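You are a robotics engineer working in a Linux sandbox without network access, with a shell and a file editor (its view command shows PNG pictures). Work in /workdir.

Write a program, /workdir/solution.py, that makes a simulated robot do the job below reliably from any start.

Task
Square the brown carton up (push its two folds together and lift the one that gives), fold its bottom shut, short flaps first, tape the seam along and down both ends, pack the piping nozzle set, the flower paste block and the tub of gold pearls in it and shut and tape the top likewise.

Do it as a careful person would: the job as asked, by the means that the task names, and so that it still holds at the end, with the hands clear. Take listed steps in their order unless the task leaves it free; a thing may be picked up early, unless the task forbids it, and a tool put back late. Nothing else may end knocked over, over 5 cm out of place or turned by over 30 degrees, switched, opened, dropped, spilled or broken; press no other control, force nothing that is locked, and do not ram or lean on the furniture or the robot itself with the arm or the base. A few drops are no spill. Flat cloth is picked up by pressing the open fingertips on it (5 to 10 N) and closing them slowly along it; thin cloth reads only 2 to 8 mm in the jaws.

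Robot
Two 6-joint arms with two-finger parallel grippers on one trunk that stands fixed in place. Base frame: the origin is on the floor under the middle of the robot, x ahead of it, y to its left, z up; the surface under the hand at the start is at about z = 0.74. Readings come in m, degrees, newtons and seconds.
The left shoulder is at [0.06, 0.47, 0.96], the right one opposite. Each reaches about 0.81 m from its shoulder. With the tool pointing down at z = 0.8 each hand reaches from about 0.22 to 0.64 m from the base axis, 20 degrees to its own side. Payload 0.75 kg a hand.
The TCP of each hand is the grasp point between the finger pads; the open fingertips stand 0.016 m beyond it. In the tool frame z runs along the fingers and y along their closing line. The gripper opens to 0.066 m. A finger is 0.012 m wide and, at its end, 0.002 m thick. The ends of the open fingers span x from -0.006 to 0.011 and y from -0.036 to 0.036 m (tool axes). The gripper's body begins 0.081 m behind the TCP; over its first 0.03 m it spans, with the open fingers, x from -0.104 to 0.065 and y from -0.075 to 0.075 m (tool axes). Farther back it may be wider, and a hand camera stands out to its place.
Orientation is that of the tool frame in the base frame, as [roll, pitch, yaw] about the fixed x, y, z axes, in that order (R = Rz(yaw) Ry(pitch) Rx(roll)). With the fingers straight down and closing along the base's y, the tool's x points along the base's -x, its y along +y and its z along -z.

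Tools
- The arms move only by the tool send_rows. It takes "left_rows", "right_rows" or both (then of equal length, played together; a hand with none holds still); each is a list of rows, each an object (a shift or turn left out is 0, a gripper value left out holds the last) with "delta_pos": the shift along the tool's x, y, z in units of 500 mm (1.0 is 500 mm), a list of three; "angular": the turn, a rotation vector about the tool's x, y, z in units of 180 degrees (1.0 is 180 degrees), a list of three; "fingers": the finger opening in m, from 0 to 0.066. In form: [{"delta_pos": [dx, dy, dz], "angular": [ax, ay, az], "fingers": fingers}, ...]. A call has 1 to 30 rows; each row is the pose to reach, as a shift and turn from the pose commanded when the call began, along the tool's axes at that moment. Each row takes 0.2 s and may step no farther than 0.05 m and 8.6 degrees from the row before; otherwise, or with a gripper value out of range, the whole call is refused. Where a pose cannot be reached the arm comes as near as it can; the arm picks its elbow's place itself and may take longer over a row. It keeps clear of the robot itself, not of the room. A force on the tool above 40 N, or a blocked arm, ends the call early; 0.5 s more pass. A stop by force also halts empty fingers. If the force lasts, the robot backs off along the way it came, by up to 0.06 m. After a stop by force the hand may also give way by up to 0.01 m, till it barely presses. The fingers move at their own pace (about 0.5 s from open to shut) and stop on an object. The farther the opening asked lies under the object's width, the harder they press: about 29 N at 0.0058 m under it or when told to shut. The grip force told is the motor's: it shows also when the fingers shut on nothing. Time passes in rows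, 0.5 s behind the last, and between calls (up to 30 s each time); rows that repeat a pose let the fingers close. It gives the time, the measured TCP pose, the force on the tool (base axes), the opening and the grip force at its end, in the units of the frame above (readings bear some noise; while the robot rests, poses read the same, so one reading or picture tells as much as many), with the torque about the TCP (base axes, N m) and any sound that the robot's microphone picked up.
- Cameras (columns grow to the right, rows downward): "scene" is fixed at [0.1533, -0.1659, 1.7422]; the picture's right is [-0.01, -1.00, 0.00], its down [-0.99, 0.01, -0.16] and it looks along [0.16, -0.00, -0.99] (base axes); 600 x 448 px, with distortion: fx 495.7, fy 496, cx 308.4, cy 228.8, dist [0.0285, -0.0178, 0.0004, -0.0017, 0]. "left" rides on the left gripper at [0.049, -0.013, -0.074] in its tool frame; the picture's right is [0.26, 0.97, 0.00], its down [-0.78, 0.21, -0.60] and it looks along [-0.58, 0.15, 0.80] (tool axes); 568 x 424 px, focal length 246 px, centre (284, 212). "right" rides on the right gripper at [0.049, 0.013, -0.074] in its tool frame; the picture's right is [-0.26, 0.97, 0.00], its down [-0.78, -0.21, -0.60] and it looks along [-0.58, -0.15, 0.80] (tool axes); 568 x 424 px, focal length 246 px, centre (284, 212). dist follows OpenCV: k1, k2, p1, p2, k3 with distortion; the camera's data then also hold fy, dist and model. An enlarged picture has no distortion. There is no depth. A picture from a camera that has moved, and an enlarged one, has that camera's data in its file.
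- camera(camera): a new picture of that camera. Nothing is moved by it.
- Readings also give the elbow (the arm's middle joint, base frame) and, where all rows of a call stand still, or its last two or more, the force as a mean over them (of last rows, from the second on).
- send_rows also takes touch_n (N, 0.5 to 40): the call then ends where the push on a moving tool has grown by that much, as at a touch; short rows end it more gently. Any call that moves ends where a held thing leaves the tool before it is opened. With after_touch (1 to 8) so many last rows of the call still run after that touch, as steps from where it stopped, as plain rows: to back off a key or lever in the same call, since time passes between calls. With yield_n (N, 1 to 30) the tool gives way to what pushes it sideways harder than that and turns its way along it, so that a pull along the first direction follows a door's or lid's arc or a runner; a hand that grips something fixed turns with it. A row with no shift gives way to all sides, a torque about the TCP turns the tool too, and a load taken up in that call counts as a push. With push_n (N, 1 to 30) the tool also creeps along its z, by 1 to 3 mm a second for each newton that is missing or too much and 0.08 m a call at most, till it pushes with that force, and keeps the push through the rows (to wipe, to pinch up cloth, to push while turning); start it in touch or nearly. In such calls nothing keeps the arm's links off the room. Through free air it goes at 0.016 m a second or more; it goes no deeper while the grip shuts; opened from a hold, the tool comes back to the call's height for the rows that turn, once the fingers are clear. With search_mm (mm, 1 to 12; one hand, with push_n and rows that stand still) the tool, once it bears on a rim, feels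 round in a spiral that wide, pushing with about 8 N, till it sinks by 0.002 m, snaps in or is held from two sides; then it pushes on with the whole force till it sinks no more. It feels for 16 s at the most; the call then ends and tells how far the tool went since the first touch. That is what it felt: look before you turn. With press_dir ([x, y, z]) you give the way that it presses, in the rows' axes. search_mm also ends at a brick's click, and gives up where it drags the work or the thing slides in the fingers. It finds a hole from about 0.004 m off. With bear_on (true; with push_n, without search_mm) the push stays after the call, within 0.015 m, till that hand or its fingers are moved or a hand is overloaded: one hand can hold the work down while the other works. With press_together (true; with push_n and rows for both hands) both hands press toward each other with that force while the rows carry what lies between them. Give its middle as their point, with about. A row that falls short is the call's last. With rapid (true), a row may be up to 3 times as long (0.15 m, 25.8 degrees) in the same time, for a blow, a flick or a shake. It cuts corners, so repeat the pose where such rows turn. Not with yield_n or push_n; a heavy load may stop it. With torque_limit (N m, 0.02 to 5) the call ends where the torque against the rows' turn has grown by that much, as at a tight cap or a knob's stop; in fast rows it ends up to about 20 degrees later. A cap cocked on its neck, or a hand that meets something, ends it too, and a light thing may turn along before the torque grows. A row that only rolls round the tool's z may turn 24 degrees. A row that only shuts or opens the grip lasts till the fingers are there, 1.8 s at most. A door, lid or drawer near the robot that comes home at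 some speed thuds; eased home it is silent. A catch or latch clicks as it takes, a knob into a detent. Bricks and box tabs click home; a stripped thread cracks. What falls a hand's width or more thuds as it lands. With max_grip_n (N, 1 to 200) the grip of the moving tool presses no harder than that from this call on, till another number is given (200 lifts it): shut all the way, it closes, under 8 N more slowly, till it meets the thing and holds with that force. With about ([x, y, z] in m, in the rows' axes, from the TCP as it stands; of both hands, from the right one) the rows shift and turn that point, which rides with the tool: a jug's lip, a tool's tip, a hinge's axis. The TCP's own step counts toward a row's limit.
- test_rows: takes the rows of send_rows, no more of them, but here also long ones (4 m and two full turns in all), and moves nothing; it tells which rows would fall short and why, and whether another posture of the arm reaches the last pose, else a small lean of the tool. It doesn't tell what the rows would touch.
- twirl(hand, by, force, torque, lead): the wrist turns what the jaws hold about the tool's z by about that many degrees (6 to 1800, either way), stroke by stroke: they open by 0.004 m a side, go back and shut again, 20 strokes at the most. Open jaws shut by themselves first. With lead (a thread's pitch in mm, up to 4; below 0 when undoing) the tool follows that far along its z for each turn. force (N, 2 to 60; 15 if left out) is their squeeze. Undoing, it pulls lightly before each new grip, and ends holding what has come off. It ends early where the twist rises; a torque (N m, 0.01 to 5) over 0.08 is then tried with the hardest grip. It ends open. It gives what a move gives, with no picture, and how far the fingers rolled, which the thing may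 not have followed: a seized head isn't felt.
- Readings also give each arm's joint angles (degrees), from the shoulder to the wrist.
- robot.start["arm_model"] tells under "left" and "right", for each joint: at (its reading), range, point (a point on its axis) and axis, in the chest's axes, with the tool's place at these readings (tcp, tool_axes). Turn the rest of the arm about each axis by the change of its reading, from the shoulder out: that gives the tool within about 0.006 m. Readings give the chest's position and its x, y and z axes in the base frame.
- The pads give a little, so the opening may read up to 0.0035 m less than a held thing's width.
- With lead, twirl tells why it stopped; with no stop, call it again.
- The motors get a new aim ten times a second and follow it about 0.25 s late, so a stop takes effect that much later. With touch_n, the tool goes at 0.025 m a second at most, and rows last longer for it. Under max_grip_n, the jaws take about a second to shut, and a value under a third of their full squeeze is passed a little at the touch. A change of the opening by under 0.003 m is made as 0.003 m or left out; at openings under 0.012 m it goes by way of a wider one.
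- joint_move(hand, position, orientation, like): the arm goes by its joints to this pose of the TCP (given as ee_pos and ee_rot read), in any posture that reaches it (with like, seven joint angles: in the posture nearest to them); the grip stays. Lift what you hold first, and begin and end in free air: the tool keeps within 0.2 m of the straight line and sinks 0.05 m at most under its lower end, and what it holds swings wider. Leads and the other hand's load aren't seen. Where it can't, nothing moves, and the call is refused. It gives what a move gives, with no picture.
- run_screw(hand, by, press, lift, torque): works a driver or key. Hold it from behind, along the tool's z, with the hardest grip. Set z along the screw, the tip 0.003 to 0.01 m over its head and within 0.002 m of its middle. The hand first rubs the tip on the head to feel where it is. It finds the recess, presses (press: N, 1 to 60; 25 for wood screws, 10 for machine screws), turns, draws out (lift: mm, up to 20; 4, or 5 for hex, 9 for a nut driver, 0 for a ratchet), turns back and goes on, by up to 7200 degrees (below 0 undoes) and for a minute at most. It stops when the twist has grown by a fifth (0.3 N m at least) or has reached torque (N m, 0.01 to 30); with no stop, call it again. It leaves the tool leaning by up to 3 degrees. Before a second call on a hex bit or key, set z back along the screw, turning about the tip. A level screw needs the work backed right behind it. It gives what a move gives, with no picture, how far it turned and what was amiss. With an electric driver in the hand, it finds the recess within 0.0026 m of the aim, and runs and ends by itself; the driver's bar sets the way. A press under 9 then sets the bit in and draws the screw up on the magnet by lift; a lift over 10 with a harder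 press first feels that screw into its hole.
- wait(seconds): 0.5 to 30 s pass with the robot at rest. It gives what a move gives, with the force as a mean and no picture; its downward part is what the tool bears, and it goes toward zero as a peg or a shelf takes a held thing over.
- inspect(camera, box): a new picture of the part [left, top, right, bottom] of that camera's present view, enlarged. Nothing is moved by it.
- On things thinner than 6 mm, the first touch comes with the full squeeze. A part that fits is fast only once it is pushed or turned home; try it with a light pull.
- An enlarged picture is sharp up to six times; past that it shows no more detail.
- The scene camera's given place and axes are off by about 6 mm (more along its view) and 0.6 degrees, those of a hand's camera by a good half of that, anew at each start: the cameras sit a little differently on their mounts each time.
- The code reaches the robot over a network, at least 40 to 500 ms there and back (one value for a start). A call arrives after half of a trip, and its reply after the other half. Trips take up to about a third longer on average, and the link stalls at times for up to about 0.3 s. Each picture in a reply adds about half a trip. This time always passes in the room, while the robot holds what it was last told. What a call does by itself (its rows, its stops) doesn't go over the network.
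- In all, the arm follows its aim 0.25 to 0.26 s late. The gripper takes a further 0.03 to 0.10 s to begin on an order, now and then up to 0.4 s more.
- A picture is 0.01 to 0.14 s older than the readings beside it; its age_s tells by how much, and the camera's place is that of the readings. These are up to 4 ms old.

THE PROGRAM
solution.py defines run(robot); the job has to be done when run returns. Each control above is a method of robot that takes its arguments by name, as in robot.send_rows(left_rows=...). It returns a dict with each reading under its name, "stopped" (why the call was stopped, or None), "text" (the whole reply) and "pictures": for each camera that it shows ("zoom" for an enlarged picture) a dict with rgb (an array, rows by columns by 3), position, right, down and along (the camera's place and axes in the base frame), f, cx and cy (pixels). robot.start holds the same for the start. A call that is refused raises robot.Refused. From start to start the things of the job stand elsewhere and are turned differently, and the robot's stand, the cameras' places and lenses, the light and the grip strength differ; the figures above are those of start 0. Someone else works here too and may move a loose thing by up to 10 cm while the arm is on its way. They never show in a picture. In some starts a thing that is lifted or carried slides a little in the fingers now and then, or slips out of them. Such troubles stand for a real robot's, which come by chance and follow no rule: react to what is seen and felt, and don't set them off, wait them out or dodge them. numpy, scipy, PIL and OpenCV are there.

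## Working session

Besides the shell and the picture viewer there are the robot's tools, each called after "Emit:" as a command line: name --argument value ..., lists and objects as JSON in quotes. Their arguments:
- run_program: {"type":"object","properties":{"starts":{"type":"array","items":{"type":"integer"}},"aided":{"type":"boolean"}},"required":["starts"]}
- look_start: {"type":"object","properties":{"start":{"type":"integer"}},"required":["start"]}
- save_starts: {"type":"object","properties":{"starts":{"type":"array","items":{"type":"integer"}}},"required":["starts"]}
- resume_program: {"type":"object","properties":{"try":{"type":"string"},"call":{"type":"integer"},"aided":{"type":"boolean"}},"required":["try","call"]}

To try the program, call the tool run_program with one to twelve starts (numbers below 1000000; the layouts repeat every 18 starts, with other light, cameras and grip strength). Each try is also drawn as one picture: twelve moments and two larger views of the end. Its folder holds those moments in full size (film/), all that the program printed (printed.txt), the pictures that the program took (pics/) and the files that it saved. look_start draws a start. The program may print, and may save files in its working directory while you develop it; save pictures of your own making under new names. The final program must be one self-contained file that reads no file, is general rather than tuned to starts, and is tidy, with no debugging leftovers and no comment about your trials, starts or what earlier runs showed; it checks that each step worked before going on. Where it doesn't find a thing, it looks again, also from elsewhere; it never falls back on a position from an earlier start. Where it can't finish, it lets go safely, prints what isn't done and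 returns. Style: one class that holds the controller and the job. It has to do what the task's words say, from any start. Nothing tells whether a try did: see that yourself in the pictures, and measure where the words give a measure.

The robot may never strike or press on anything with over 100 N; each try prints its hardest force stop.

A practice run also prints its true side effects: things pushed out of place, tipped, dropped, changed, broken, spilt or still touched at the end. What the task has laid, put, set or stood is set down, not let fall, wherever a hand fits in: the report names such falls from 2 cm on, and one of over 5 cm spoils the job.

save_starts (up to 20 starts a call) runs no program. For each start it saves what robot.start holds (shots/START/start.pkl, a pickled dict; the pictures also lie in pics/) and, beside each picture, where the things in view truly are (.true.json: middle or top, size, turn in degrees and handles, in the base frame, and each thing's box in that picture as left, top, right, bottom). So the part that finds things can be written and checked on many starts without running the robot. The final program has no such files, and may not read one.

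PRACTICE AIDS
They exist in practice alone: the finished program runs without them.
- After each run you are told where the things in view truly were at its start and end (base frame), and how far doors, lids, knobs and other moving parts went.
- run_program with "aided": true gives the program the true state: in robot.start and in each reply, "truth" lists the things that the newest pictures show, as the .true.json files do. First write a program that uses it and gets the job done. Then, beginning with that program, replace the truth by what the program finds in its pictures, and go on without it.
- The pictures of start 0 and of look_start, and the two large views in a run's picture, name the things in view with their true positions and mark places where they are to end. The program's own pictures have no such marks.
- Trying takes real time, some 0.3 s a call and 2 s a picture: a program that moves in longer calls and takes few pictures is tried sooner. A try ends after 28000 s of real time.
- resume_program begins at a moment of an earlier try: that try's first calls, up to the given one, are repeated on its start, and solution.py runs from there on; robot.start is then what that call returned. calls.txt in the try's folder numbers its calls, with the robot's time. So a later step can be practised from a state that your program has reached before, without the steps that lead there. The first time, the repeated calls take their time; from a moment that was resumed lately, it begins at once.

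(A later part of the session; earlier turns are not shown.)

```bash
cd /workdir; cat tools/tp.py; cat tools/tq.py; cat tools/e.sh; cat x/all.py; cat x/top2.py; cat tools/dev2.py
```

```text
import re,sys
for r in sys.argv[1:]:
    s=open(f'/workdir/runs/{r}/out.txt').read(); s=re.sub(r' +',' ',s).replace('[ ','[')
    print(r,re.findall(r'roll (\[.*?\] \S+)',s),re.findall(r'cal (\[.*?\])',s),re.findall(r'hover tape (\[.*?\])',s)[:2])
    for m in re.finditer(r'T(-?\d+)/\S+ \S+>(-?\d+),(-?\d+),(-?\d+)\S* TRUE \[(.*?)\] th\S+ dw \[(.*?)\] box \[(.*?)\] (-?\d+)|tape ([lr]) (\[.*?\] \[.*?\])|(tape_seam: .{25})',s):
        if m.group(1):
            t=list(map(int,m.group(5).split())); b=list(map(int,m.group(7).split())); rd=[int(m.group(k)) for k in(2,3,4)]
            if t[0]<-110: print('\n ',end='')
            print(f'T{m.group(1)} {t[0]},{t[1]},{t[2]} e{t[0]-rd[0]},{t[1]-rd[1]},{t[2]-rd[2]} y{m.group(8)}',end=' | ')
        elif m.group(9): print('\n   ',m.group(9),m.group(10),end='')
        else: print('\n   ',m.group(11),end='')
    print()
import re,sys
for r in sys.argv[1:]:
    s=open(f'/workdir/runs/{r}/out.txt').read(); s=re.sub(r'TRUE \[.*?\] th\S+ dw \[.*?\] box \[.*?\] -?\d+','',s); s=re.sub(r'\s+',' ',s)
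    for p in re.split(r'(?=\d+ felt \d+ \d+ T\d+/3/0)',s)[1:]:
        p=re.split(r'tape l|tape_seam|MARK',p)[0]; o=[]; tilt=''; pend=0; up=[]; op=[]
        for m in re.finditer(r'!([a-z, ]+)|T(-?\d+)/(\S+?)/|-?\d+,-?\d+>(-?\d+),(-?\d+),(-?\d+)(?:o(\S+))?',p):
            if m[1]: pend|='snap' in m[1]
            elif m[2]: tilt=m[2]; push=m[3]
            else:
                if pend: o.append(f'snap@T{tilt}:{m[4]},{m[6]}'); pend=0
                if tilt=='-55' and push in('0','0.5') and int(m[4])<112: up.append(int(m[6]))
                if m[7]: op.append((int(tilt),float(m[7])))
        print(r[4:].replace('start',''),p.split()[0],'open up %.1f top %.1f down %.1f'%tuple(max([x for t,x in op if f(t)] or [0]) for f in (lambda t:t>10,lambda t:t==-55,lambda t:-50<t<-20)),'up',up[:1],min(up or [0]),*o)
#!/bin/bash
# e.sh run : only marks, setbacks, stops
for r in "$@"; do echo -n "$r: "; tr '\n' '|' < /workdir/runs/$r/out.txt | grep -oE "MARK [0-9][a-z]* [0-9]+|STOP [0-9]+ [^|]*|[a-z_]+: [^|]*|!thud|FAIL[^|]*" | sed 's/MARK /M/; s/the force on the tool passed its limit/force/; s/stopped in row [0-9]* //; s/(the readings.*//' | cut -c1-80 | tr '\n' '|'; echo; done
def run(robot):
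    b=Dev(robot,STATE); b.job(); b.rest(*HANDS)
def run(robot):
    b=Dev(robot,STATE)
    b.box=Carton(vec(0.329,0.054,ON_BOTTOM),heading(138),(-14,0,-14,0))
    b.wake() if 0 else None
    b.sent={h:b.read_pose(h) for h in HANDS}; b.want={h:Goal(*b.pose(h)) for h in HANDS}; b.model={h:b.joints(h) for h in HANDS}; b.astray=set(HANDS)
    b.back_off('left')
    b.attempt(b.pack,TUB,0,tries=4,hands=['left']); b.stage=5; b.mark('')
    b.job(5); b.rest(*HANDS)

import pickle, sys
np.set_printoptions(precision=4,suppress=True,linewidth=220)
def mm(a): return np.round(np.asarray(a)*1e3).astype(int)
import builtins
_OUT=[]
def print(*a,end='\n',**k):
    _OUT.append(' '.join(map(str,a))+end)
    if Dev.last and Dev.last.dry: builtins.print(*a,end=end)
class Dev(CartonJob):
    last=None
    def __init__(s,robot,state=None):
        Dev.last=s
        s.truth={}; s.seen=[]; s.n=0; s.log=[]; s.dry=robot.__class__.__name__=='F'
        super().__init__(robot)
        if state: s.__dict__.update({k:v for k,v in state.items() if k not in('dry',)}); s.want={h:Goal(*g) for h,g in s.want.items()}; s.revive(); s.kinds={**{n:n for n in s.places},**s.kinds}; s.handled|=set(ITEMS)
        s.eat(robot.start)
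        if s.dry and __import__('os').environ.get('SIDEWAYS'): s.overhead=False
    def revive(s):
        for k,v in list(s.__dict__.items()):
            if isinstance(v,dict) and '__nt' in v: s.__dict__[k]=globals()[v['__nt']](*v['v'])
    def eat(s,r):
        for t in r.get('truth',[]) or []: s.truth[t['name'].replace('brown carton ','')]=t
        if r.get('pictures'): s.seen=[t['name'].replace('brown carton ','') for t in r.get('truth',[]) or []]
    def call(s,name,**kw):
        r=super().call(name,**kw); s.n+=1; s.eat(r)
        if 'left_ee_pos' in r and name not in('camera','inspect'):
            s.log.append((s.n,name,dict(s.sent),{k:v for k,v in r.items() if k not in('pictures','text','truth')},{h:tuple(g) for h,g in s.want.items()},{h:d.copy() for h,d in s.drag.items()}))
            if name=='joint_move' and s.n>2: print('tie',kw['hand'][0],end=' ')
            extra=[l for l in r['text'].split('\n') if l and not l.startswith(('stops so far','stopped','clock','left_','right_','chest','left joints allow','right joints allow'))]
            if extra: print('!'+' '.join(extra).replace('heard: ','')[:110],end=' ')
            if r['stopped']: print('  STOP',s.n,r['stopped'][11:70])
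        elif name in('camera','inspect'): s.log.append((s.n,name,kw,r.get('truth'),{k:v for k,v in s.now.items() if k not in('pictures','text','truth')}))
        return r
    def mark(s,name):
        name='%d%s'%(s.stage,name)
        d={k:({'__nt':type(v).__name__,'v':tuple(v)} if hasattr(v,'_fields') else v) for k,v in s.__dict__.items() if k not in('robot','now','log','scene')}; d['scene']={'__nt':'View','v':tuple(s.scene._replace(rgb=np.zeros(s.scene.rgb.shape[:2]+(0,),np.uint8)))}; d['want']={h:tuple(g) for h,g in s.want.items()}
        pickle.dump(d,open(f'state_{name}.pkl','wb')); print('MARK',name,s.n,'t%.0f'%s.now['clock']); s.dump()
    def dump(s): pickle.dump(s.log,open('log.pkl','wb')); open('out.txt','w').write(''.join(_OUT))
    def rep(s,*hs):
        for h in hs:
            p,R=s.pose(h); g=s.want[h]
            print(f"{s.n} {h[0].upper()} p{mm(p)} e{mm(p-g.p)} a{np.round(np.degrees(R@turn_between(g.R,R)))} F{np.round(s.now[h+'_contact_force']).astype(int)} o{s.opening(h)*1e3:.1f} q{np.round(np.degrees(s.joints(h))).astype(int)}")
    def note(s,what,*hs):
        if s.verbose: print(s.n,what,*[f"{h[0].upper()}e{mm(s.pose(h)[0]-s.want[h].p)}o{s.opening(h)*1e3:.0f}" for h in hs])
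    verbose=True; gunshots=((5.5,0),(2,8),(0.5,7)); stage=0; walls=[cycle((0,1,0,0,1,0)).__next__]
    def show(s,w,span):
        if s.dry or not s.truth: return
        s.pic(); t=s.truth.get('brown carton',{'centre':[0,0,0]}); print(s.n,w,'sh',s.shear(),'t',t.get('tilt'),'y',t.get('yaw'),'c',mm(t['centre']),s.flapstr(),'d',mm(span-np.linalg.norm(s.tip('left')-s.tip('right'))) if span else '',*[f"{h[0].upper()}e{mm(s.pose(h)[0]-s.want[h].p)}" for h in HANDS])
    def trace(s,angle,r,d,lead):
        if s.verbose: print(f'{angle:.0f}/r{r*1e3:.0f}/d{d*1e3:.0f}/l{np.linalg.norm(lead)*1e3:.0f}',end=' ')
    def tcarton(s,guess):
        C,u,a,w,th=s.boxf(); u=unit(level(u)); return Carton(C,u*np.sign(u@guess.u),guess.flaps,th)
    def side_look(s):
        s.view_carton(*HANDS)
        for k,v in enumerate(s.sights(s.box.centre,0.22,HANDS)):
            if not s.dry and k: b,q=fit_carton(v,s.box); print(s.n,'side',mm(b.centre-s.box.centre),'%.1f'%wrap(bearing(b.u)-bearing(s.box.u)),'%.2f'%q)
    def note_view(s,view,f):
        s.views=getattr(s,'views',0)+1
        if view.f[0]<300 or f[1]<0.6: print('v%s%.2f'%('h' if view.f[0]<300 else 's',f[1]),end=' ')
    def find_carton(s,guess,hands):
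        if s.dry:
            for v in s.sights(guess.centre,0.22,hands):
                if s.overhead: break
            return guess
        b=CartonJob.find_carton(s,guess,hands)
        try: t=s.tcarton(guess); print(s.n,'box',mm(b.centre[:2]),'g%.0f'%(bearing(b.u)-90),'err',mm(b.centre-t.centre),'%.1f'%wrap(bearing(b.u)-bearing(t.u)),'sh%.0f/%.0f'%(b.shear,t.shear),np.round(b.flaps).astype(int),'s%.2f'%s.share,s.flapstr())
        except Exception as e: print(s.n,'box',mm(b.centre[:2]),'g%.0f'%(bearing(b.u)-90),'s%.2f'%s.share,'no truth')
        return b
    def look(s,*a,**k): return s.scene if s.dry else CartonJob.look(s,*a,**k)
    def find_tube(s,guess):
        if s.dry: list(s.sights(vec(*guess[:2],TABLE+0.05)-0.04*heading(guess[2]),.3,HANDS)); return np.r_[guess[:3],87 if s.squared else 2]
        x=CartonJob.find_tube(s,guess)
        try: e=np.round((x-np.r_[s.tflat(),s.shear()])*[1e3,1e3,1,1])
        except Exception: e='?'
        print(s.n,'tube',np.round(x*[1e3,1e3,1,1]),'err',e,'s%.2f'%s.share); return x
    squared=False
    def square(s,l): CartonJob.square(s,l); s.squared=True
    def slide_flat(s,f,t): CartonJob.slide_flat(s,f,t); s.slid=t
    def find_flat(s,near): return s.slid if s.dry else CartonJob.find_flat(s,near)
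    def calibrate(s):
        if s.dry: list(s.sights(vec(*TABLE_MIDDLE,TABLE),.3,HANDS)); return s.tflat()
        f=CartonJob.calibrate(s)
        try: print(s.n,'cal',np.round((f-s.tflat())*[1e3,1e3,1]))
        except Exception: pass
        return f
    def tplace(s,n):
        t=s.truth[{GUN:'red tape gun',LEAFLET:'carton leaflet'}.get(n,n)]; c=vec(*t['centre'])
        c=c+{GUN:spin(Z,t['yaw'])@vec(.0365,.0105,0),LEAFLET:-0.0965*heading(t['yaw']+90)}.get(n,ZERO); return np.r_[c[:2],t['yaw']]
    def seek(s,n,closely=False):
        if s.dry: qs=iter((1.0,1.2,0.3,2.5,2.5,2.5) if not s.overhead else (2,2,2,2)); globals()['find_pattern']=lambda v,n,*a:Sighting(s.places.get(n,s.tplace(TUB if n==TOPPLED else n)),0 if n==TOPPLED else next(qs),n)
        CartonJob.seek(s,n,closely)
    def sight_roll(s,held): return held if s.dry else CartonJob.sight_roll(s,held)
    def note_roll(s,off,q): print(s.n,'roll',mm([off@s.box.u,off@s.box.v]),'%.1f'%q,end=' ')
    def hover(s,h,n,above):
        if s.dry: globals()['find_pattern']=lambda v,k,*a:Sighting(s.places[n],2.5*(k==s.kinds[n]),k)
        return CartonJob.hover(s,h,n,above)
    def confirm(s,*a):
        if not s.dry: CartonJob.confirm(s,*a)
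    def gauge_gun(s,held,upright=False): return held if s.dry else CartonJob.gauge_gun(s,held,upright)
    def note_found(s,w,n,f):
        p,q,k=f
        try: e=p-s.tplace(n); e[2]=0 if n==TUB else wrap(e[2],180); e=np.round(e*[1e3,1e3,1]).astype(int)
        except Exception: e='?'
        print(s.n,w,n[:4]+'*'*(k==TOPPLED),e,'%.1f'%q)
    def note_share(s,q): s.share=q
    def note_confirm(s,d,a,b): print(s.n,'conf',np.round(d*[1e3,1e3,1]).astype(int),'%.2f %.2f'%(a,b))
    def note_tape(s,h,a,b): print(s.n,'tape',h[0],np.round(np.nan_to_num(a,nan=-.1)*10).astype(int),np.round(np.nan_to_num(b,nan=-.1)*10).astype(int))
    def note_glide(s,a,b): print('%.1f/%.1f'%(a*1e3,b*1e3),end=' ')
    def feel(s,way,reach,**g):
        if s.dry: s.go(**{h:shifted(x,0.012*way) for h,x in g.items()}); return {h:0.012 for h in g}
        r=CartonJob.feel(s,way,reach,**g); print(s.n,'felt',*[mm(x) for x in r.values()],end=' '); return r
    def note_span(s,d): print(s.n,'span',mm(d))
    def note_gun(s,a,b,q): print(s.n,'held',np.round(np.degrees(turn_between(a[1],b[1]))),mm(a[1].T@(b[0]+b[1]@ROLLER-a[0]-a[1]@ROLLER)),'%.1f'%q)
    def tgunpose(s,R0):
        t=s.truth['red tape gun']; c=vec(*t['centre']); h=vec(*t['handles'][0])
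        def res(w):
            Rg=Rotation.from_rotvec(w).as_matrix()@R0; x=Rg[:,0]; a=np.radians(t['yaw'])
            return np.r_[(c+Rg@vec(-0.094,-0.017,0)-h)/0.0005,(np.degrees(np.arccos(Rg[2,2]))-t['tilt'])/0.4,(x[0]*np.sin(a)-x[1]*np.cos(a))/0.008,w/0.08]
        w=least_squares(res,np.zeros(3)).x; Rg=Rotation.from_rotvec(w).as_matrix()@R0; return c+Rg@vec(.0365,.0105,0),Rg,w
    gk=None
    def gunshow(s,w,box,seat):
        if s.dry: return
        w=tuple(w)+(0,0)[len(w)-3:]; p,R=s.pose('right'); M=np.array([box.u,box.v,Z]); rd=mm(M@(p+R@seat[0]-box.centre)); key=(round(w[2]),round(w[3],1),w[4])
        if key!=s.gk or key[0]==-55 and key[1]<0: print('\n',s.n,'T%d/%g/%g'%key,end=' ')
        print('%d,%d>%d,%d,%d'%(*mm(w[:2]),*rd)+('o%.1f'%(s.opening('right')*1e3) if key[1] else ''),end=' ')
        new=key!=s.gk; s.gk=key
        if not s.truth or not (new and key[1:] in s.gunshots or key[0]==-55 and key[1]<0 and s.walls[0]()): return
        s.pic(); s.pic('right') if 'red tape gun' not in s.seen else 0; c,Rg,w=s.tgunpose(R@seat[1])
        try: t=s.tcarton(box); tc=mm(M@(t.centre-box.centre)),round(wrap(bearing(t.u)-bearing(box.u)))
        except Exception: t,tc=box,''
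        print('TRUE',mm(np.array([t.u,t.v,Z])@(c+Rg@ROLLER-t.centre)),'th%.0f'%np.degrees(np.arctan2(Rg[:,0]@box.u,-Rg[2,0])),'dw',np.round(np.degrees(Rg.T@w)).astype(int),'box',*tc,end=' ')
    def flapstr(s):
        return ' '.join(''.join(w[0] for w in k.split()[:2]).upper()+'%.0f'%s.truth[k]['now'] for k in sorted(s.seen) if 'flap' in k and abs(s.truth[k]['now'])>2.5)
    def opening(s,h):
        o=CartonJob.opening(s,h); f=s.want[h].force
        return 0.0218+(0.0022 if f@s.box.u<-4 else 0.0012 if f@s.box.u>4 else 0) if s.dry and h=='right' and s.load[h][0]>3 else o
    def expect(s,*a):
        if not s.dry: CartonJob.expect(s,*a)
    def pose(s,h):
        if not(getattr(s,'dry',0) and hasattr(s,'want') and 'trim' in s.__dict__): return CartonJob.pose(s,h)
        g=s.want[h]
        if h=='right' and s.load[h][0]>3:
            M=np.array([s.box.u,s.box.v,Z]); x=M@(g.p+g.R@g.at-s.box.centre); d=vec(.1205,.087,.0665)-np.abs(x)
            if d.min()>0 and x[2]>-0.03: k=0 if d[0]<d[2] else 2; return g.p+M[k]*np.sign(x[k])*d[k],g.R
        return g.p,g.R
    def tflat(s):
        if s.dry and 'brown carton' not in s.truth:
            t=s.truth['inside']; u=heading(t['yaw']+180); return np.r_[(vec(*t['top'])+0.045*np.cross(u,Z))[:2],bearing(u)]
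        t=s.truth['brown carton']; return np.r_[t['centre'][:2],wrap(t['yaw']+180)]
    def shear(s):
        T=s.truth; return next((T[k]['now'] if k!='back wall' else 180-T[k]['now'] for k in('left wall','right wall','back wall') if k in s.seen),-1)
    def pic(s,cam='scene',box=None):
        if box is None: return s.call('camera',camera=cam)['pictures'][cam]
        return s.call('inspect',camera=cam,box=[int(b) for b in box])['pictures']['zoom']
    def zoom(s,p,half=0.2):
        if not hasattr(s,'cam0'): s.cam0={k:v for k,v in (s.robot.start.get('pictures',{}).get('scene') or s.pic()).items() if k!='rgb'}
        c=s.cam0; d=np.array(p)-c['position']; z=d@c['along']; u=c['f']*(d@c['right'])/z+c['cx']; v=c['f']*(d@c['down'])/z+c['cy']; w=c['f']*half/z
        return s.pic('scene',[max(0,u-w*4/3),max(0,v-w),min(599,u+w*4/3),min(447,v+w)])
    def tr(s,items=False):
        o=[]
        for k in s.seen:
            t=s.truth[k]
            if 'now' in t and (abs(t['now'])<0.5 or k in('back wall','right wall') and 'left wall' in s.seen): continue
            if 'now' in t: o.append(''.join(w[0] for w in k.split()).upper().rstrip('F')+f"={t['now']:.0f}" if 'flap' in k else f"{k[0].upper()}W={t['now']:.0f}")
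            elif k in('brown carton','red tape gun') or items and k in ITEMN: o.append(f"{k[-3:]}{mm(t['centre'])}y{t['yaw']:.0f}t{t['tilt']:.0f}")
        print('   T',' '.join(sorted(o)))
    def boxf(s):
        T={k:s.truth[k] for k in s.seen}
        a=-unit(sum(vec(*T[k]['axis']) for k in T if k.endswith('wall')))
        u=unit(sum(g*vec(*T[k]['axis']) for k,g in(('front bottom flap',1),('back bottom flap',-1),('front top flap',-1),('back top flap',1)) if k in T))
        u=unit(u-a*(u@a)); w=np.cross(a,u)
        th=T['left wall']['now'] if 'left wall' in T else T['right wall']['now'] if 'right wall' in T else 180-T['back wall']['now']
        return vec(*T['brown carton']['centre'])+0.00175*w+0.075*(-cosd(th)*u+sind(th)*w),u,a,w,th
    def tbox(s,guess):
        s.pic(); s.tr()
        if s.dry: return guess
        C,u=s.boxf()[:2]; u=unit(level(u)); return Carton(C,u*np.sign(u@guess.u))
    def job(s,first=None,last=99):
        for k,(what,step) in enumerate(s.steps()):
            if k<(s.stage if first is None else first) or k>last: continue
            s.stage=k; step(); s.stage=k+1; s.mark('')
ITEMN=('piping nozzle set','flower paste block','tub of gold pearls')
def U(g): return heading(g+90)
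```

```bash
cd /workdir; cat src/c_ctrl.py; cat src/j_job.py src/e_items.py
```

```text
class Setback(Exception):
    """A step did not come out as it should."""


class CartonJob:
    def __init__(self, robot):
        self.robot = robot
        self.now = robot.start
        self.errors = {"scene": np.zeros(6), "left": np.zeros(12), "right": np.zeros(12)}
        self.scene = view_of(robot.start["pictures"]["scene"]) if "scene" in robot.start.get("pictures", {}) else None
        self.overhead = self.scene is None or unit(self.scene.p - vec(0.35, -0.05, 0.8))[2] > sind(60)   # else only the hands' cameras are used
        self.sent = {h: self.read_pose(h) for h in HANDS}   # the pose last commanded
        self.want = {h: Goal(*self.pose(h)) for h in HANDS}  # the state last aimed at
        self.model = {h: self.joints(h) for h in HANDS}     # its joint angles
        self.drag = {h: np.zeros(6) for h in HANDS}         # which way each joint last moved
        self.trim = {h: np.zeros(6) for h in HANDS}
        self.load = {h: (0.0, ZERO) for h in HANDS}         # weight carried and its centre (tool axes)
        self.heard = ""
        self.way_down = None                                # stations by which what is carried can be set down again
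        self.places = {}                                    # where the things lie: x, y, bearing
        self.kinds = {}                                     # and which way up
        self.handled = set()                                # those that have been gripped
        self.home = None                                    # where the tape gun belongs
        self.tube = None                                    # the carton while it lies: x, y, bearing, shear
        self.box = None                                     # the carton, once it stands
        self.slack = set()                                  # hands whose push a stop has undone
        self.astray = set(HANDS)                            # hands whose commanded pose is not exactly known
        self.fold_heights = cycle((0.009, 0.0072, 0.0105))  # where a fingertip tries to push the flat carton's fold

    # ------------------------------------------------------------ controller

    def call(self, name, **arguments):
        try:
            reply = getattr(self.robot, name)(**arguments)
        except self.robot.Refused as refusal:
            return {"stopped": f"refused: {refusal}"}
        if "left_ee_pos" in reply:
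            self.now = reply
            self.heard += str(reply.get("heard") or "")
            self.astray |= {h for h in HANDS if f"{h} hand out of reach" in reply["text"]}
        return reply

    def read_pose(self, hand):
        return vec(*self.now[hand + "_ee_pos"]), Rotation.from_euler("xyz", self.now[hand + "_ee_rot"], degrees=True).as_matrix()

    def read_joints(self, hand):
        return np.radians(np.delete(self.now[hand + "_joint angles"], 2))

    def joints(self, hand):
        return self.read_joints(hand) + self.errors[hand][:6]

    def pose(self, hand):
        return forward(hand, self.joints(hand))[:2]

    def tip(self, hand):
        """Where the point of the hand is that its goal refers to."""
        p, R = self.pose(hand)
        return p + R @ self.want[hand].at

    def opening(self, hand):
        return self.now[hand + "_opening"]

    def command(self, hand, goal, q, drag):
        """The pose to ask for so that the soft arm comes to rest at the goal and exerts its force."""
        weight, centre = self.load[hand]
        wrench = np.r_[goal.force + weight * Z, np.cross(goal.R @ goal.at, goal.force) + np.cross(goal.R @ centre, weight * Z)]
        load, own = jacobian(hand, q).T @ wrench, own_weight(hand, q)
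        torque = load + SAG * own + (FRICTION + LOAD_FRICTION * np.abs(load + own)) * drag
        return forward(hand, q + torque / STIFFNESS + self.trim[hand] - self.errors[hand][:6])[:2]

    def plan(self, paths, step, turn, by_joints):
        """Cuts the hands' paths into rows of equal number: (leg, {hand: (goal, joints)})."""
        here = {h: (self.want[h], self.model[h]) for h in paths}
        rows = []
        for leg in range(max(map(len, paths.values()))):
            ends = {h: path[min(leg, len(path) - 1)] for h, path in paths.items()}
            ways, count = {}, 1
            for h, end in ends.items():
                start, q = here[h]
                ways[h] = (start, q, turn_between(start.R, end.R), inverse(h, end.p, end.R))
                count = max(count, np.linalg.norm(end.p - start.p) / step, np.degrees(np.linalg.norm(ways[h][2])) / turn,
                            np.linalg.norm(end.force - start.force) / 2.5,
                            np.degrees(np.abs(ways[h][3] - q).max()) / turn if by_joints else 0)
            count = int(np.ceil(count - 1e-6))
            for k in np.arange(1, count + 1) / count:
                for h, end in ends.items():
                    start, q0, rotation, q1 = ways[h]
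                    if by_joints:
                        q = q0 + (q1 - q0) * k
                        p, R = forward(h, q)[:2]
                    else:
                        p, R = start.p + (end.p - start.p) * k, start.R @ Rotation.from_rotvec(rotation * k).as_matrix()
                        q = inverse(h, p, R, here[h][1])
                    here[h] = (end._replace(p=p, R=R, force=start.force + (end.force - start.force) * k), q)
                rows.append((leg, dict(here)))
        return rows

    def play(self, rows, options):
        """Sends planned rows. Returns the leg on which the robot stopped and why, or None."""
        hands, last, queue = list(rows[0][1]), dict(self.sent), []
        for leg, row in rows:
            aims = {}
            for h, (goal, q) in row.items():
                self.drag[h] = np.clip(self.drag[h] + (q - self.model[h]) / 0.004, -1, 1)
                self.want[h], self.model[h] = goal, q
                aims[h] = self.command(h, goal, q, self.drag[h])
            turns = {h: turn_between(last[h][1], aims[h][1]) for h in hands}
            parts = int(max(max(np.linalg.norm(aims[h][0] - last[h][0]) / 0.0495,
                                np.degrees(np.linalg.norm(turns[h])) / 8.5) for h in hands)) + 1
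            for k in np.arange(1, parts + 1) / parts:
                queue.append((leg, {h: (last[h][0] + (aims[h][0] - last[h][0]) * k,
                                        last[h][1] @ Rotation.from_rotvec(turns[h] * k).as_matrix(),
                                        row[h][0].fingers) for h in hands}))
            last.update(aims)
        self.slack -= set(hands)
        for first in range(0, len(queue), 30):
            batch, arguments = queue[first:first + 30], dict(options)
            for h in hands:
                p0, R0 = self.sent[h]
                arguments[h + "_rows"] = [
                    {"delta_pos": (R0.T @ (p - p0) / 0.5).tolist(), "angular": (turn_between(R0, R) / np.pi).tolist(),
                     **({} if fingers is None else {"fingers": float(fingers)})} for p, R, fingers in (r[h] for _, r in batch)]
                self.sent[h] = batch[-1][1][h][:2]
            why = self.call("send_rows", **arguments)["stopped"]
            if why:
                leg = min(batch, key=lambda r: sum(np.linalg.norm(r[1][h][0] - self.read_pose(h)[0]) for h in hands))[0]
                self.take_stop(hands)
                return leg, why
        return None

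    def take_stop(self, moving):
        """After a stop the robot holds both hands about where they are."""
        self.astray = set(HANDS)
        for h in HANDS:
            self.sent[h] = self.read_pose(h)
            if h in moving:
                self.want[h], self.model[h] = Goal(*self.pose(h), at=self.want[h].at), self.joints(h)
            else:
                self.slack.add(h)

    def move(self, left=None, right=None, step=0.03, turn=7.5, rest=0, by_joints=False, firm=False, **options):
        """Leads one or both hands through goals; if firm, also on after a jolt. Returns why it was stopped, or None."""
        paths = {h: [g] if isinstance(g, Goal) else list(g) for h, g in zip(HANDS, (left, right)) if g is not None}
        for h in paths if by_joints else ():
            self.trim[h] = np.zeros(6)
            self.retie(h)
        for _ in range(4):
            paths.update({h: [self.want[h]._replace(fingers=None)] for h in self.slack if h not in paths})
            rows = self.plan(paths, step, turn, by_joints)
            stop = self.play(rows + rows[-1:] * rest, options)
            if stop is None:
                for h in paths if by_joints else ():
                    self.retie(h, np.linalg.norm(self.pose(h)[0] - self.want[h].p) > 0.016)
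                return None
            leg, why = stop
            if not ("left the tool" in why and not any(self.load[h][0] for h in paths) or firm and "limit" in why):
                break
            paths = {h: path[min(leg, len(path) - 1):] for h, path in paths.items()}
        return why

    def go(self, left=None, right=None, **how):
        """A move that must not be stopped."""
        why = self.move(left, right, **how)
        if why:
            raise Setback(why.split(";")[0])

    def go_through(self, stations, **how):
        """Leads the hands through stations, each a goal by hand."""
        self.go(**{h: [s[h] for s in stations] for h in stations[0]}, **how)

    def grip(self, hand, fingers, **options):
        self.move(**{hand: self.want[hand]._replace(fingers=fingers)}, rest=3, **options)
        return self.opening(hand)

    def expect(self, holds, otherwise):
        if not holds:
            raise Setback(otherwise)

    def check_grip(self, hand, least, most, what):
        self.expect(least < self.opening(hand) < most, f"{what} is not in the jaws")

    def settle(self, *hands, within=0.002):
        """Takes out what is left of the error of hands that stand in free air."""
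        off = [h for h in hands if np.linalg.norm(self.pose(h)[0] - self.want[h].p) > within]
        for h in off:
            self.trim[h] = np.clip(self.trim[h] + self.model[h] - self.joints(h), -0.012, 0.012)
            self.model[h] = self.joints(h)
        if off:
            self.move(**{h: self.want[h] for h in off}, rest=1)

    def feel(self, way, reach, **goals):
        """Leads hands to their goals and on along a way, till each meets something. Returns how far each has got."""
        trail, got = {h: [] for h in goals}, {}
        for ahead in np.arange(0, reach, 0.0035):
            seeking = [h for h in goals if h not in got]
            self.go(**{h: shifted(goals[h], ahead * way) for h in seeking}, step=0.007 if ahead else 0.015)
            for h in seeking:
                gone = (self.tip(h) - goals[h].p - goals[h].R @ goals[h].at) @ way
                trail[h].append(vec(ahead - gone, -way @ self.now[h + "_contact_force"], self.opening(h)))
                lag, push, spread = trail[h][-1] - np.min(trail[h], 0)
                if lag > (0.002 if push > 12 else 0.0042) or self.load[h][0] and spread > 0.0008:
                    got[h] = gone
            if len(got) == len(goals):
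                return got
        raise Setback("the hand meets nothing where it should")

    def tie(self, hand, p, R, q):
        """Commands a pose outright; the rows that follow then count from a known one."""
        if self.call("joint_move", hand=hand, position=p.tolist(), like=np.insert(np.degrees(q), 2, 0).tolist(),
                     orientation=Rotation.from_matrix(R).as_euler("xyz", degrees=True).tolist())["stopped"]:
            self.take_stop([hand])
        else:
            self.sent[hand] = p, R
            self.astray.discard(hand)

    def retie(self, hand, anyway=False):
        if anyway or hand in self.astray:
            self.tie(hand, *self.sent[hand], self.read_joints(hand))

    def wake(self):
        """Takes both hands out of the view."""
        for h, (p, R, *_) in REST.items():
            self.tie(h, p, R, inverse(h, p, R))
            self.want[h], self.model[h] = Goal(*self.pose(h)), self.joints(h)

    def rest(self, *hands):
        self.go(**{h: REST[h] for h in hands}, by_joints=True)

    def back_off(self, *hands):
        """Sets down what is still carried, opens the hands and takes them up and away."""
        stations, self.way_down = self.way_down, None
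        if stations and any(self.load[h][0] == 0 or self.opening(h) > 0.015 for h in stations[0]):
            if any(self.pose(h)[0][2] > stations[1][h].p[2] + 0.02 for h in stations[0]):
                self.move(**{h: shifted(self.want[h], max(0.0, goal.p[2] - self.want[h].p[2]) * Z - 0.04 * outward(h, self.want[h].p))
                             for h, goal in stations[0].items()}, step=0.015, firm=True)
                self.move(**stations[0], by_joints=True, turn=5, firm=True)
            self.move(**stations[1], step=0.02)
            self.move(**stations[2], step=0.008)
        for h in hands:
            self.load[h] = (0.0, ZERO)
        self.move(**{h: Goal(*self.pose(h)) for h in hands}, step=0.008)
        self.move(**{h: Goal(*self.pose(h), OPEN) for h in hands}, rest=3)
        self.move(**{h: shifted(self.want[h], -0.04 * self.want[h].R[:, 2]) for h in hands}, step=0.02)
        self.move(**{h: shifted(self.want[h], max(0.0, 1.03 - self.want[h].p[2]) * Z) for h in hands}, step=0.025)
        self.move(**{h: REST[h] for h in hands}, by_joints=True)

    def attempt(self, step, *arguments, tries=3, hands=HANDS):
        """Does a step, and begins it anew if it goes wrong."""
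        for left_over in reversed(range(tries)):
            try:
                return step(*arguments)
            except Setback as setback:
                print(f"{step.__name__}: {setback}")
                if not left_over:
                    raise
                self.back_off(*hands)

    def snap(self, camera):
        """A new picture, with the camera where the robot believes it to be."""
        return view_of(self.call("camera", camera=camera)["pictures"][camera])

    def snap_close(self, point, radius):
        """An enlarged picture of the scene round a point."""
        height, width = self.scene.rgb.shape[:2]
        half = np.minimum(self.scene.f[0] * radius / np.linalg.norm(point - self.scene.p) * vec(4 / 3, 1), vec(width, height) / 2 - 1)
        middle = np.clip(project(self.scene, point), half, vec(width, height) - 1 - half)
        box = np.round(np.r_[middle - half, middle + half]).astype(int).tolist()
        return view_of(self.call("inspect", camera="scene", box=box)["pictures"]["zoom"])

    def look(self, camera="scene", point=None, radius=0.2):
        """A new picture, with the camera where it truly is."""
        view = self.snap(camera) if point is None else self.snap_close(point, radius)
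        if camera != "scene":
            return true_view(view, camera, self.read_joints(camera), self.errors[camera])
        view = past_base(true_view(view, camera, None, self.errors[camera]))
        return blanked(view, [solid for h in HANDS for solid in arm_solids(h, self.joints(h))])

    # ------------------------------------------------------------ the job

    def depth(self):
        """How far ahead the table is free: the x of the leaflet's foot, behind the carton's right end."""
        x, y, turn = self.places[LEAFLET]
        return x + (-0.2 - y) / tand(turn)

    def spot(self, purpose):
        """Where the carton is to stand, so that the hands and the gun have room between the base and the leaflet."""
        upright = self.box is not None and self.box.centre[2] == ON_BOTTOM
        cramped, roomy = SPOTS[purpose, upright]
        x, y, turn = cramped + np.subtract(roomy, cramped) * np.clip((self.depth() - 0.483) / 0.11, 0, 1)
        return Carton(vec(max(x, self.depth() - 0.343), y, ON_BOTTOM if upright else ON_FLAPS), heading(turn))

    def prepare(self):
        """Finds everything, and clears the middle of the table."""
        self.wake()
        self.tube = np.r_[self.attempt(self.calibrate), 2]
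        for name in (LEAFLET, GUN, *ITEMS):
            self.attempt(self.seek, name, tries=2)
        self.rest(*HANDS)
        x = max(0.335, self.depth() - 0.315)
        self.parking = [vec(x + dx, y) for dx, y in ((0.18, 0.345), (0.09, 0.345), (0.17, 0.25), (0.0, 0.345), (0.08, 0.25), (0.26, 0.3))]
        for name in (PASTE, NOZZLES, TUB):
            self.attempt(self.park, name, tries=6, hands=["left"])
        self.rest("left")
        self.attempt(self.ready_gun, hands=["right"])

    def seal_bottom(self):
        self.attempt(self.start_fold)
        self.seal()

    def fill(self):
        self.attempt(self.carry_open, self.spot("packing"), BENDS, (-15, -30, -38, -38, -30))
        self.view_carton(*HANDS)
        for name, side in ((NOZZLES, 1), (PASTE, -1), (TUB, 0)):
            self.attempt(self.pack, name, side, tries=8, hands=["left"])

    def seal_top(self):
        self.attempt(self.carry_open, self.spot("folding"), HOLDS, (-15, 0, 8, 0))
        self.seal()

    def steps(self):
        return [("clear the table", self.prepare),
                ("square the carton up", lambda: self.attempt(self.square_up, tries=5)),
                ("shut and tape its bottom", self.seal_bottom),
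                ("turn it over", lambda: self.attempt(self.turn_over)),
                ("pack the three things", self.fill),
                ("shut and tape its top", self.seal_top),
                ("put the tape gun back", lambda: self.attempt(self.return_gun, hands=["right"]))]

    def take_steps(self, steps):
        """Takes the steps in their order; if one cannot be done, lets go and tells what is left."""
        for done, (_, step) in enumerate(steps):
            try:
                step()
            except Setback as setback:
                print(f"Giving up, as {setback}. Not done: {'; '.join(what for what, _ in steps[done:])}.")
                return self.back_off(*HANDS)

    def run(self):
        *work, tidying = self.steps()
        self.take_steps(work)
        if self.home is not None:
            self.take_steps([tidying])
        self.back_off(*HANDS)

    # ------------------------------------------------------------ the three things

    def check_item(self, name):
        self.check_grip("left", SIZES[name].width - 0.007, SIZES[name].width + 0.005, f"the {name}")

    def grip_height(self, name):
        return SIZES[self.kinds[name]].height - 0.002

    def pick(self, name, grasp):
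        """Takes a thing up, a little way; grasp(place) is the hand's goal on it. Returns that goal."""
        def above(place):
            hold = grasp(place)
            return shifted(hold, 0.03 * Z - 0.05 * hold.R[:, 2])

        hold = grasp(self.hover("left", name, above))
        self.handled.add(name)
        self.go(left=[shifted(hold, 0.03 * Z), hold], step=0.012)
        self.grip("left", 0.0)
        self.check_item(name)
        self.load["left"], hold = (SIZES[name].weight, ZERO), hold._replace(fingers=None)
        self.way_down = [{"left": shifted(hold, up * Z)} for up in (0.2, 0.02, 0)]
        self.go(left=shifted(hold, 0.02 * Z), step=0.007, rest=2)
        self.check_item(name)
        return hold

    def release(self, name):
        self.check_item(name)
        self.load["left"], self.way_down = (0.0, ZERO), None
        self.grip("left", OPEN)

    def park(self, name):
        """Sets a thing aside on a free place, its length along y."""
        def grasp_at(point, along, lean, tilt=0):
            return Goal(point, axes(-Z, along) @ spin(Y, lean) @ spin(X, tilt), OPEN)

        def grasps(place):
            ways = [heading(place[2] + a) for a in range(0, 360, 30 if self.kinds[name] == TUB else 180)]
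            height, options = TABLE + self.grip_height(name), []
            for along, lean, tilt, raised in product(ways, (0, 12, -12, 25, -25, 35, -35, 43, -43), (0, 7, -7, 12, -12, 18, -18), (0, 0.005)):
                hold = grasp_at(vec(*place[:2], height + raised), along, lean, tilt)
                if workable("left", hold, 0.0005):
                    for way in (Y, -Y):
                        down = grasp_at(vec(*free, height + raised), way, lean)._replace(fingers=None)
                        roll = inverse("left", *hold[:2])[5], inverse("left", *down[:2])[5]
                        if workable("left", down):
                            awkward = abs(lean) / 12 + abs(tilt) / 4 + raised / 0.004 + abs(roll[0] - roll[1]) / 2 + abs(roll[0]) / 4
                            options.append((awkward + max(0, 0.009 - base_gap(hold)) / 0.001, hold, down))
            if not options:
                self.seek(name, closely=True)
                raise Setback(f"the {name} is out of reach")
            return min(options, key=lambda o: o[0])[1:]

        others = [self.places[other][:2] for other in ITEMS if other != name]
        free = max(self.parking, key=lambda spot: min(0.085, *(np.linalg.norm(spot - other) for other in others)))
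        hold = self.pick(name, lambda place: grasps(place)[0])
        down = grasps(self.places[name])[1]
        self.go(left=shifted(hold, 0.08 * Z), step=0.02)
        self.go(left=shifted(down, 0.08 * Z), by_joints=True, step=0.025)
        self.go(left=shifted(down, 0.02 * Z), step=0.02)
        self.go(left=shifted(down, -0.002 * Z), step=0.008)
        self.release(name)
        self.places[name] = np.r_[free, 90]
        self.go(left=shifted(down, 0.1 * Z))

    def pack(self, name, side):
        """Sets a thing down in the carton: in the middle (side 0), or towards one end, tilted to keep the gripper off that wall."""
        def hand(foot, R, fingers=None):
            return Goal(foot + R @ vec(-0.012 * abs(side), 0, self.grip_height(name)), R @ axes(-Z, X) @ spin(Y, -22), fingers)

        def length_bearing(place):
            return 90 if self.kinds[name] == TUB else place[2] % 180

        def on_table(place):
            return hand(vec(*place[:2], TABLE), spin(Z, length_bearing(place)), OPEN)

        def handy(place):
            return workable("left", on_table(place)) and abs(length_bearing(place) - 90) < 40

        def checked(place):
            self.expect(handy(place), f"the {name} lies awkwardly")
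            return on_table(place)

        def inside(up, share):
            R, edge = spin(box.v, 24 * side * share) @ axes(Z, box.v), side * SIZES[name].width / 2
            pivot = box.at(0.062 * side * share - edge, -0.03 if self.kinds[name] == TUB else -0.018, up - LONG_HINGE + CARD)
            return hand(pivot + R @ (edge * Y), R)

        if not handy(self.places[name]):
            self.park(name)
        box = self.view_carton("left")
        hold = self.pick(name, checked)
        self.go(left=shifted(hold, 0.2 * Z), step=0.02)
        self.confirm_carton()
        self.check_item(name)
        way_in = [shifted(inside(0.2, 0), 0.01 * box.v), inside(0.12, 0), inside(0.07, 0.1), inside(0.035, 0.65), inside(0.012, 1)]
        self.go(left=way_in[0], step=0.025, rest=1)
        self.settle("left")
        self.go(left=way_in[1:], step=0.012, turn=4, rest=1)
        self.go(left=inside(-0.001, 1), step=0.005)
        self.release(name)
        self.go(left=way_in[::-1], step=0.018)
```

```bash
cd /workdir; python3 tools/tp.py 074_start205 074_start206 074_start207 074_start108 | cut -c1-330; python3 tools/tq.py 074_start205 074_start206 074_start207 074_start108 074_start202 074_start203 074_start209 074_start210 074_start138| grep -v 'up 0.0 top 0.0'
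```

```text
074_start205 [] ['[-1. 6. 0.]'] ['[3 4 1]', '[3 4 1]']

 T30 -119,-6,5 e1,-4,2 y-1 | T24 -76,-7,64 e10,-4,3 y-1 | T-55 15,1,62 e-13,1,13 y-1 | T-55 121,-1,42 e-1,-1,-4 y-1 | T-55 121,-4,30 e-3,-6,-3 y-1 | T-55 121,-7,3 e-2,-7,-2 y-1 | 
    l [3 3 3 3 3 3 3 2 2] [6 6 6 6 6 6 1 0]
    r [3 3 3 3 3 3 3 3 3] [6 6 7 7 7 7 7 0]
 T30 -121,-14,6 e1,-10,3 y0 | T24 -76,-4,64 e11,-3,6 y0 | T-55 16,-8,62 e-13,-8,16 y-1 | T-55 122,-5,33 e0,-7,-1 y-1 | T-55 121,-7,21 e-2,-7,-1 y-1 | T-55 121,-6,-4 e-2,-6,-1 y0 | 
    l [3 3 3 3 3 3 3 3 3] [6 6 6 5 5 5 5 5]
    r [3 3 3 3 3 3 3 3 3] [0 0 0 0 0 7 7 6]
    tape_seam: the tape does not cover t
 T30 -120,-13,8 e0,-9,5 y-2 | T24 -73,-8,65 e11,-7,9 y-2 | T-55 14,-12,63 e-15,-13,19 y-2 | T-55 120,-12,36 e-4,-13,0 y-2 | T-55 122,-12,21 e-2,-13,-1 y-2 | T-55 122,-13,-6 e-3,-13,-1 y-2 | 
    l [3 3 3 3 3 3 3 3 3] [5 5 5 5 5 5 5 5]
    r [3 3 3 3 3 3 3 3 3] [-1 0 0 0 0 7 7 6]
    tape_seam: the tape does not cover t
 T30 -120,-4,5 e-2,0,2 y-1 | T24 -74,1,65 e8,0,5 y-1 | T-55 10,-8,63 e-18,-7,20 y-1 | T-55 121,0,35 e-5,-1,3 y-1 | T-55 120,-3,22 e-6,-5,3 y-1 | T-55 120,-3,-6 e-5,-3,3 y-1 | 
    l [3 3 3 3 3 3 3 3 3] [5 5 5 5 5 5 5 4]
    r [3 3 3 3 3 3 3 3 3] [7 7 7 7 7 7 7 6]
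074_start206 [] ['[7. -3. -0.]'] ['[3 -3 0]', '[3 -6 0]']

 T30 -118,-1,7 e-12,1,6 y-1 | T24 -82,-2,64 e-9,0,7 y-1 | T-55 122,3,39 e-14,1,-2 y-1 | T-55 120,-1,29 e-15,0,-1 y-1 | T-55 122,1,4 e-15,1,1 y-1 | 
    l [3 3 3 3 3 3 3 3 3] [1 5 5 5 4 4 4 3]
    r [3 3 3 3 3 3 3 3 2] [7 7 7 7 3 0 0 0]
 T30 -120,-2,1 e2,1,0 y0 | T24 -80,-10,64 e9,-10,2 y0 | T-55 120,-2,37 e-4,-3,0 y0 | T-55 122,-4,31 e-5,-4,1 y0 | T-55 122,-5,4 e-5,-6,0 y0 | 
    l [3 3 3 3 3 3 3 3 0] [2 2 1 1 2 2 2 1]
    r [3 3 3 3 3 3 3 3 3] [6 6 6 6 6 6 6 6]
    tape_seam: the tape does not cover t
 T30 -120,-2,9 e-1,2,4 y-1 | T24 -81,-6,63 e5,-4,4 y-1 | T-55 125,-48,49 e5,-49,4 y-1 | T-55 125,-47,40 e5,-48,5 y0 | T-55 128,-60,34 e32,-61,8 y8 | 
    l [2 2 2 3 3 3 3 3 3] [3 3 2 2 2 2 2 1]
    r [3 3 3 3 3 3 3 3 3] [6 5 4 4 4 4 4 6]
074_start207 ['[-1 -3] 1.0', '[4 -5] 1.0', '[0 0] 1.3', '[-1 -1] 1.2'] ['[-0. 5. 1.]'] ['[1 4 1]', '[3 4 1]']

 T30 -119,-5,3 e10,-4,4 y0 | T24 -75,-1,64 e10,2,0 y0 | T-55 122,5,39 e-5,3,-1 y0 | T-55 122,1,22 e-4,0,-1 y0 | T-55 123,-2,-5 e-3,-2,-2 y0 | 
    l [2 2 2 2 2 2 2 2 2] [5 5 4 3 3 3 3 0]
    r [3 3 3 3 3 3 3 3 0] [0 0 4 4 4 4 4 0]
    tape_seam: the tape does not cover t
 T30 -119,-5,9 e6,-4,8 y-1 | T24 -73,4,64 e11,6,6 y-1 | T-55 121,9,39 e-7,8,0 y-1 | T-55 120,7,24 e-9,7,-1 y-1 | T-55 122,6,-3 e-7,5,-1 y-1 | 
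    l [2 2 2 2 2 2 2 2 2] [6 5 4 4 3 3 3 0]
    r [3 3 3 3 3 3 3 3 3] [4 4 4 4 4 4 4 0]
 T30 -122,-6,5 e5,-5,4 y-1 | T24 -74,-10,64 e14,-9,6 y-1 | T-55 122,-4,36 e-6,-6,1 y-1 | T-55 121,-6,15 e-6,-7,1 y-1 | 
    l [2 2 2 2 3 2 0 0 0] [2 2 1 1 1 0 0 1]
    r [3 3 3 3 3 3 3 3 3] [0 0 0 0 0 7 7 6]
    tape_seam: the tape does not cover t
 T30 -120,-4,7 e6,-5,4 y-1 | T24 -75,1,65 e15,4,7 y-1 | T-55 128,-8,49 e-4,-7,0 y-1 | T-55 122,-3,40 e-2,-6,-1 y-1 | T-55 122,-6,14 e-2,-5,0 y-1 | 
    l [2 2 2 2 2 3 3 2 2] [2 2 1 1 0 0 0 1]
    r [3 3 3 3 3 3 3 3 3] [5 6 6 6 6 6 6 6]
074_start108 [] ['[1. -10. -2.]'] ['[-13 -10 -2]', '[-10 -14 -2]']

 T30 -119,-2,10 e-6,1,2 y0 | T24 -80,0,64 e3,1,7 y0 | T-55 14,1,63 e-14,0,15 y0 | T-55 121,-4,36 e3,-4,-2 y0 | T-55 121,-6,16 e0,-6,-1 y0 | T-55 121,-5,-8 e2,-6,0 y0 | 
    l [2 2 2 2 2 2 2 2 2] [7 5 5 4 3 3 3 0]
    r [2 2 2 2 2 2 2 2 2] [4 4 3 3 3 3 3 0]
 T30 -119,-5,14 e-3,-2,7 y2 | T24 -79,-13,64 e5,-12,11 y2 | T-55 16,-9,64 e-10,-9,20 y2 | T-55 121,-1,35 e6,-2,3 y2 | T-55 119,-1,22 e5,-3,4 y2 | T-55 119,-2,-7 e6,-2,4 y2 | 
    l [2 2 2 2 2 2 2 0 0] [2 1 1 1 0 0 -1 0]
    r [2 2 2 2 2 2 2 2 2] [4 4 4 4 4 1 5 5]
    tape_seam: the tape does not cover t
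 T30 -120,-4,14 e-5,-1,8 y1 | T24 -80,-8,64 e3,-8,13 y1 | T-55 12,-5,64 e-14,-5,19 y1 | T-55 121,-7,35 e5,-8,0 y1 | T-55 123,-10,17 e5,-10,0 y1 | T-55 121,-10,-7 e4,-10,1 y1 | 
    l [2 2 2 2 2 2 2 2 2] [2 2 1 1 1 0 0 1]
    r [2 2 2 2 2 2 2 2 2] [4 4 4 4 4 2 5 5]
205 9 open up 24.8 top 24.1 down 24.1 up [55] 46 snap@T-38:125,-2
205 8 open up 25.5 top 24.1 down 24.1 up [52] 38 snap@T27:-93,60 snap@T-55:150,16 snap@T-55:125,-5 snap@T-38:125,-6
205 7 open up 25.5 top 23.8 down 23.8 up [51] 37 snap@T-55:153,31 snap@T-55:125,-9 snap@T-38:125,-8
206 9 open up 23.4 top 23.4 down 23.4 up [51] 47 snap@T-38:140,-4
206 4 open up 26.1 top 23.8 down 23.8 up [50] 42 snap@T-55:125,33 snap@T-55:127,-5 snap@T-38:128,-4
206 3 open up 25.7 top 23.8 down 22.1 up [48] 42 snap@T-45:86,0
207 7 open up 25.5 top 24.0 down 24.3 up [56] 45 snap@T27:-94,66 snap@T-38:126,-3
207 0 open up 25.2 top 23.7 down 23.7 up [55] 47 snap@T-38:128,-1
207 6 open up 25.5 top 24.0 down 24.0 up [53] 37 snap@T27:-97,62 snap@T-55:133,39 snap@T-55:127,-3 snap@T-38:127,-3
207 3 open up 25.5 top 24.0 down 24.0 up [52] 40 snap@T-55:156,6 snap@T-55:125,-2 snap@T-38:124,-4
108 4 open up 22.0 top 23.1 down 23.3 up [52] 44 snap@T-45:121,-10
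108 8 open up 23.1 top 23.3 down 23.5 up [49] 42 snap@T-55:117,-8 snap@T-38:120,-8
202 6 open up 23.0 top 22.9 down 22.9 up [54] 50 snap@T-38:121,-3
202 2 open up 22.7 top 22.7 down 22.7 up [50] 48 snap@T-55:115,-6 snap@T-38:116,-6
203 0 open up 23.7 top 23.5 down 23.3 up [54] 43 snap@T-45:119,-5
209 3 open up 21.8 top 23.8 down 23.8 up [55] 47 snap@T-45:116,-10
210 8 open up 22.9 top 23.2 down 23.2 up [59] 48 snap@T-45:118,-6
210 2 open up 22.3 top 23.6 down 23.6 up [54] 46 snap@T-45:118,-6
138 5 open up 22.4 top 23.0 down 23.0 up [49] 43 snap@T-38:117,-12
```

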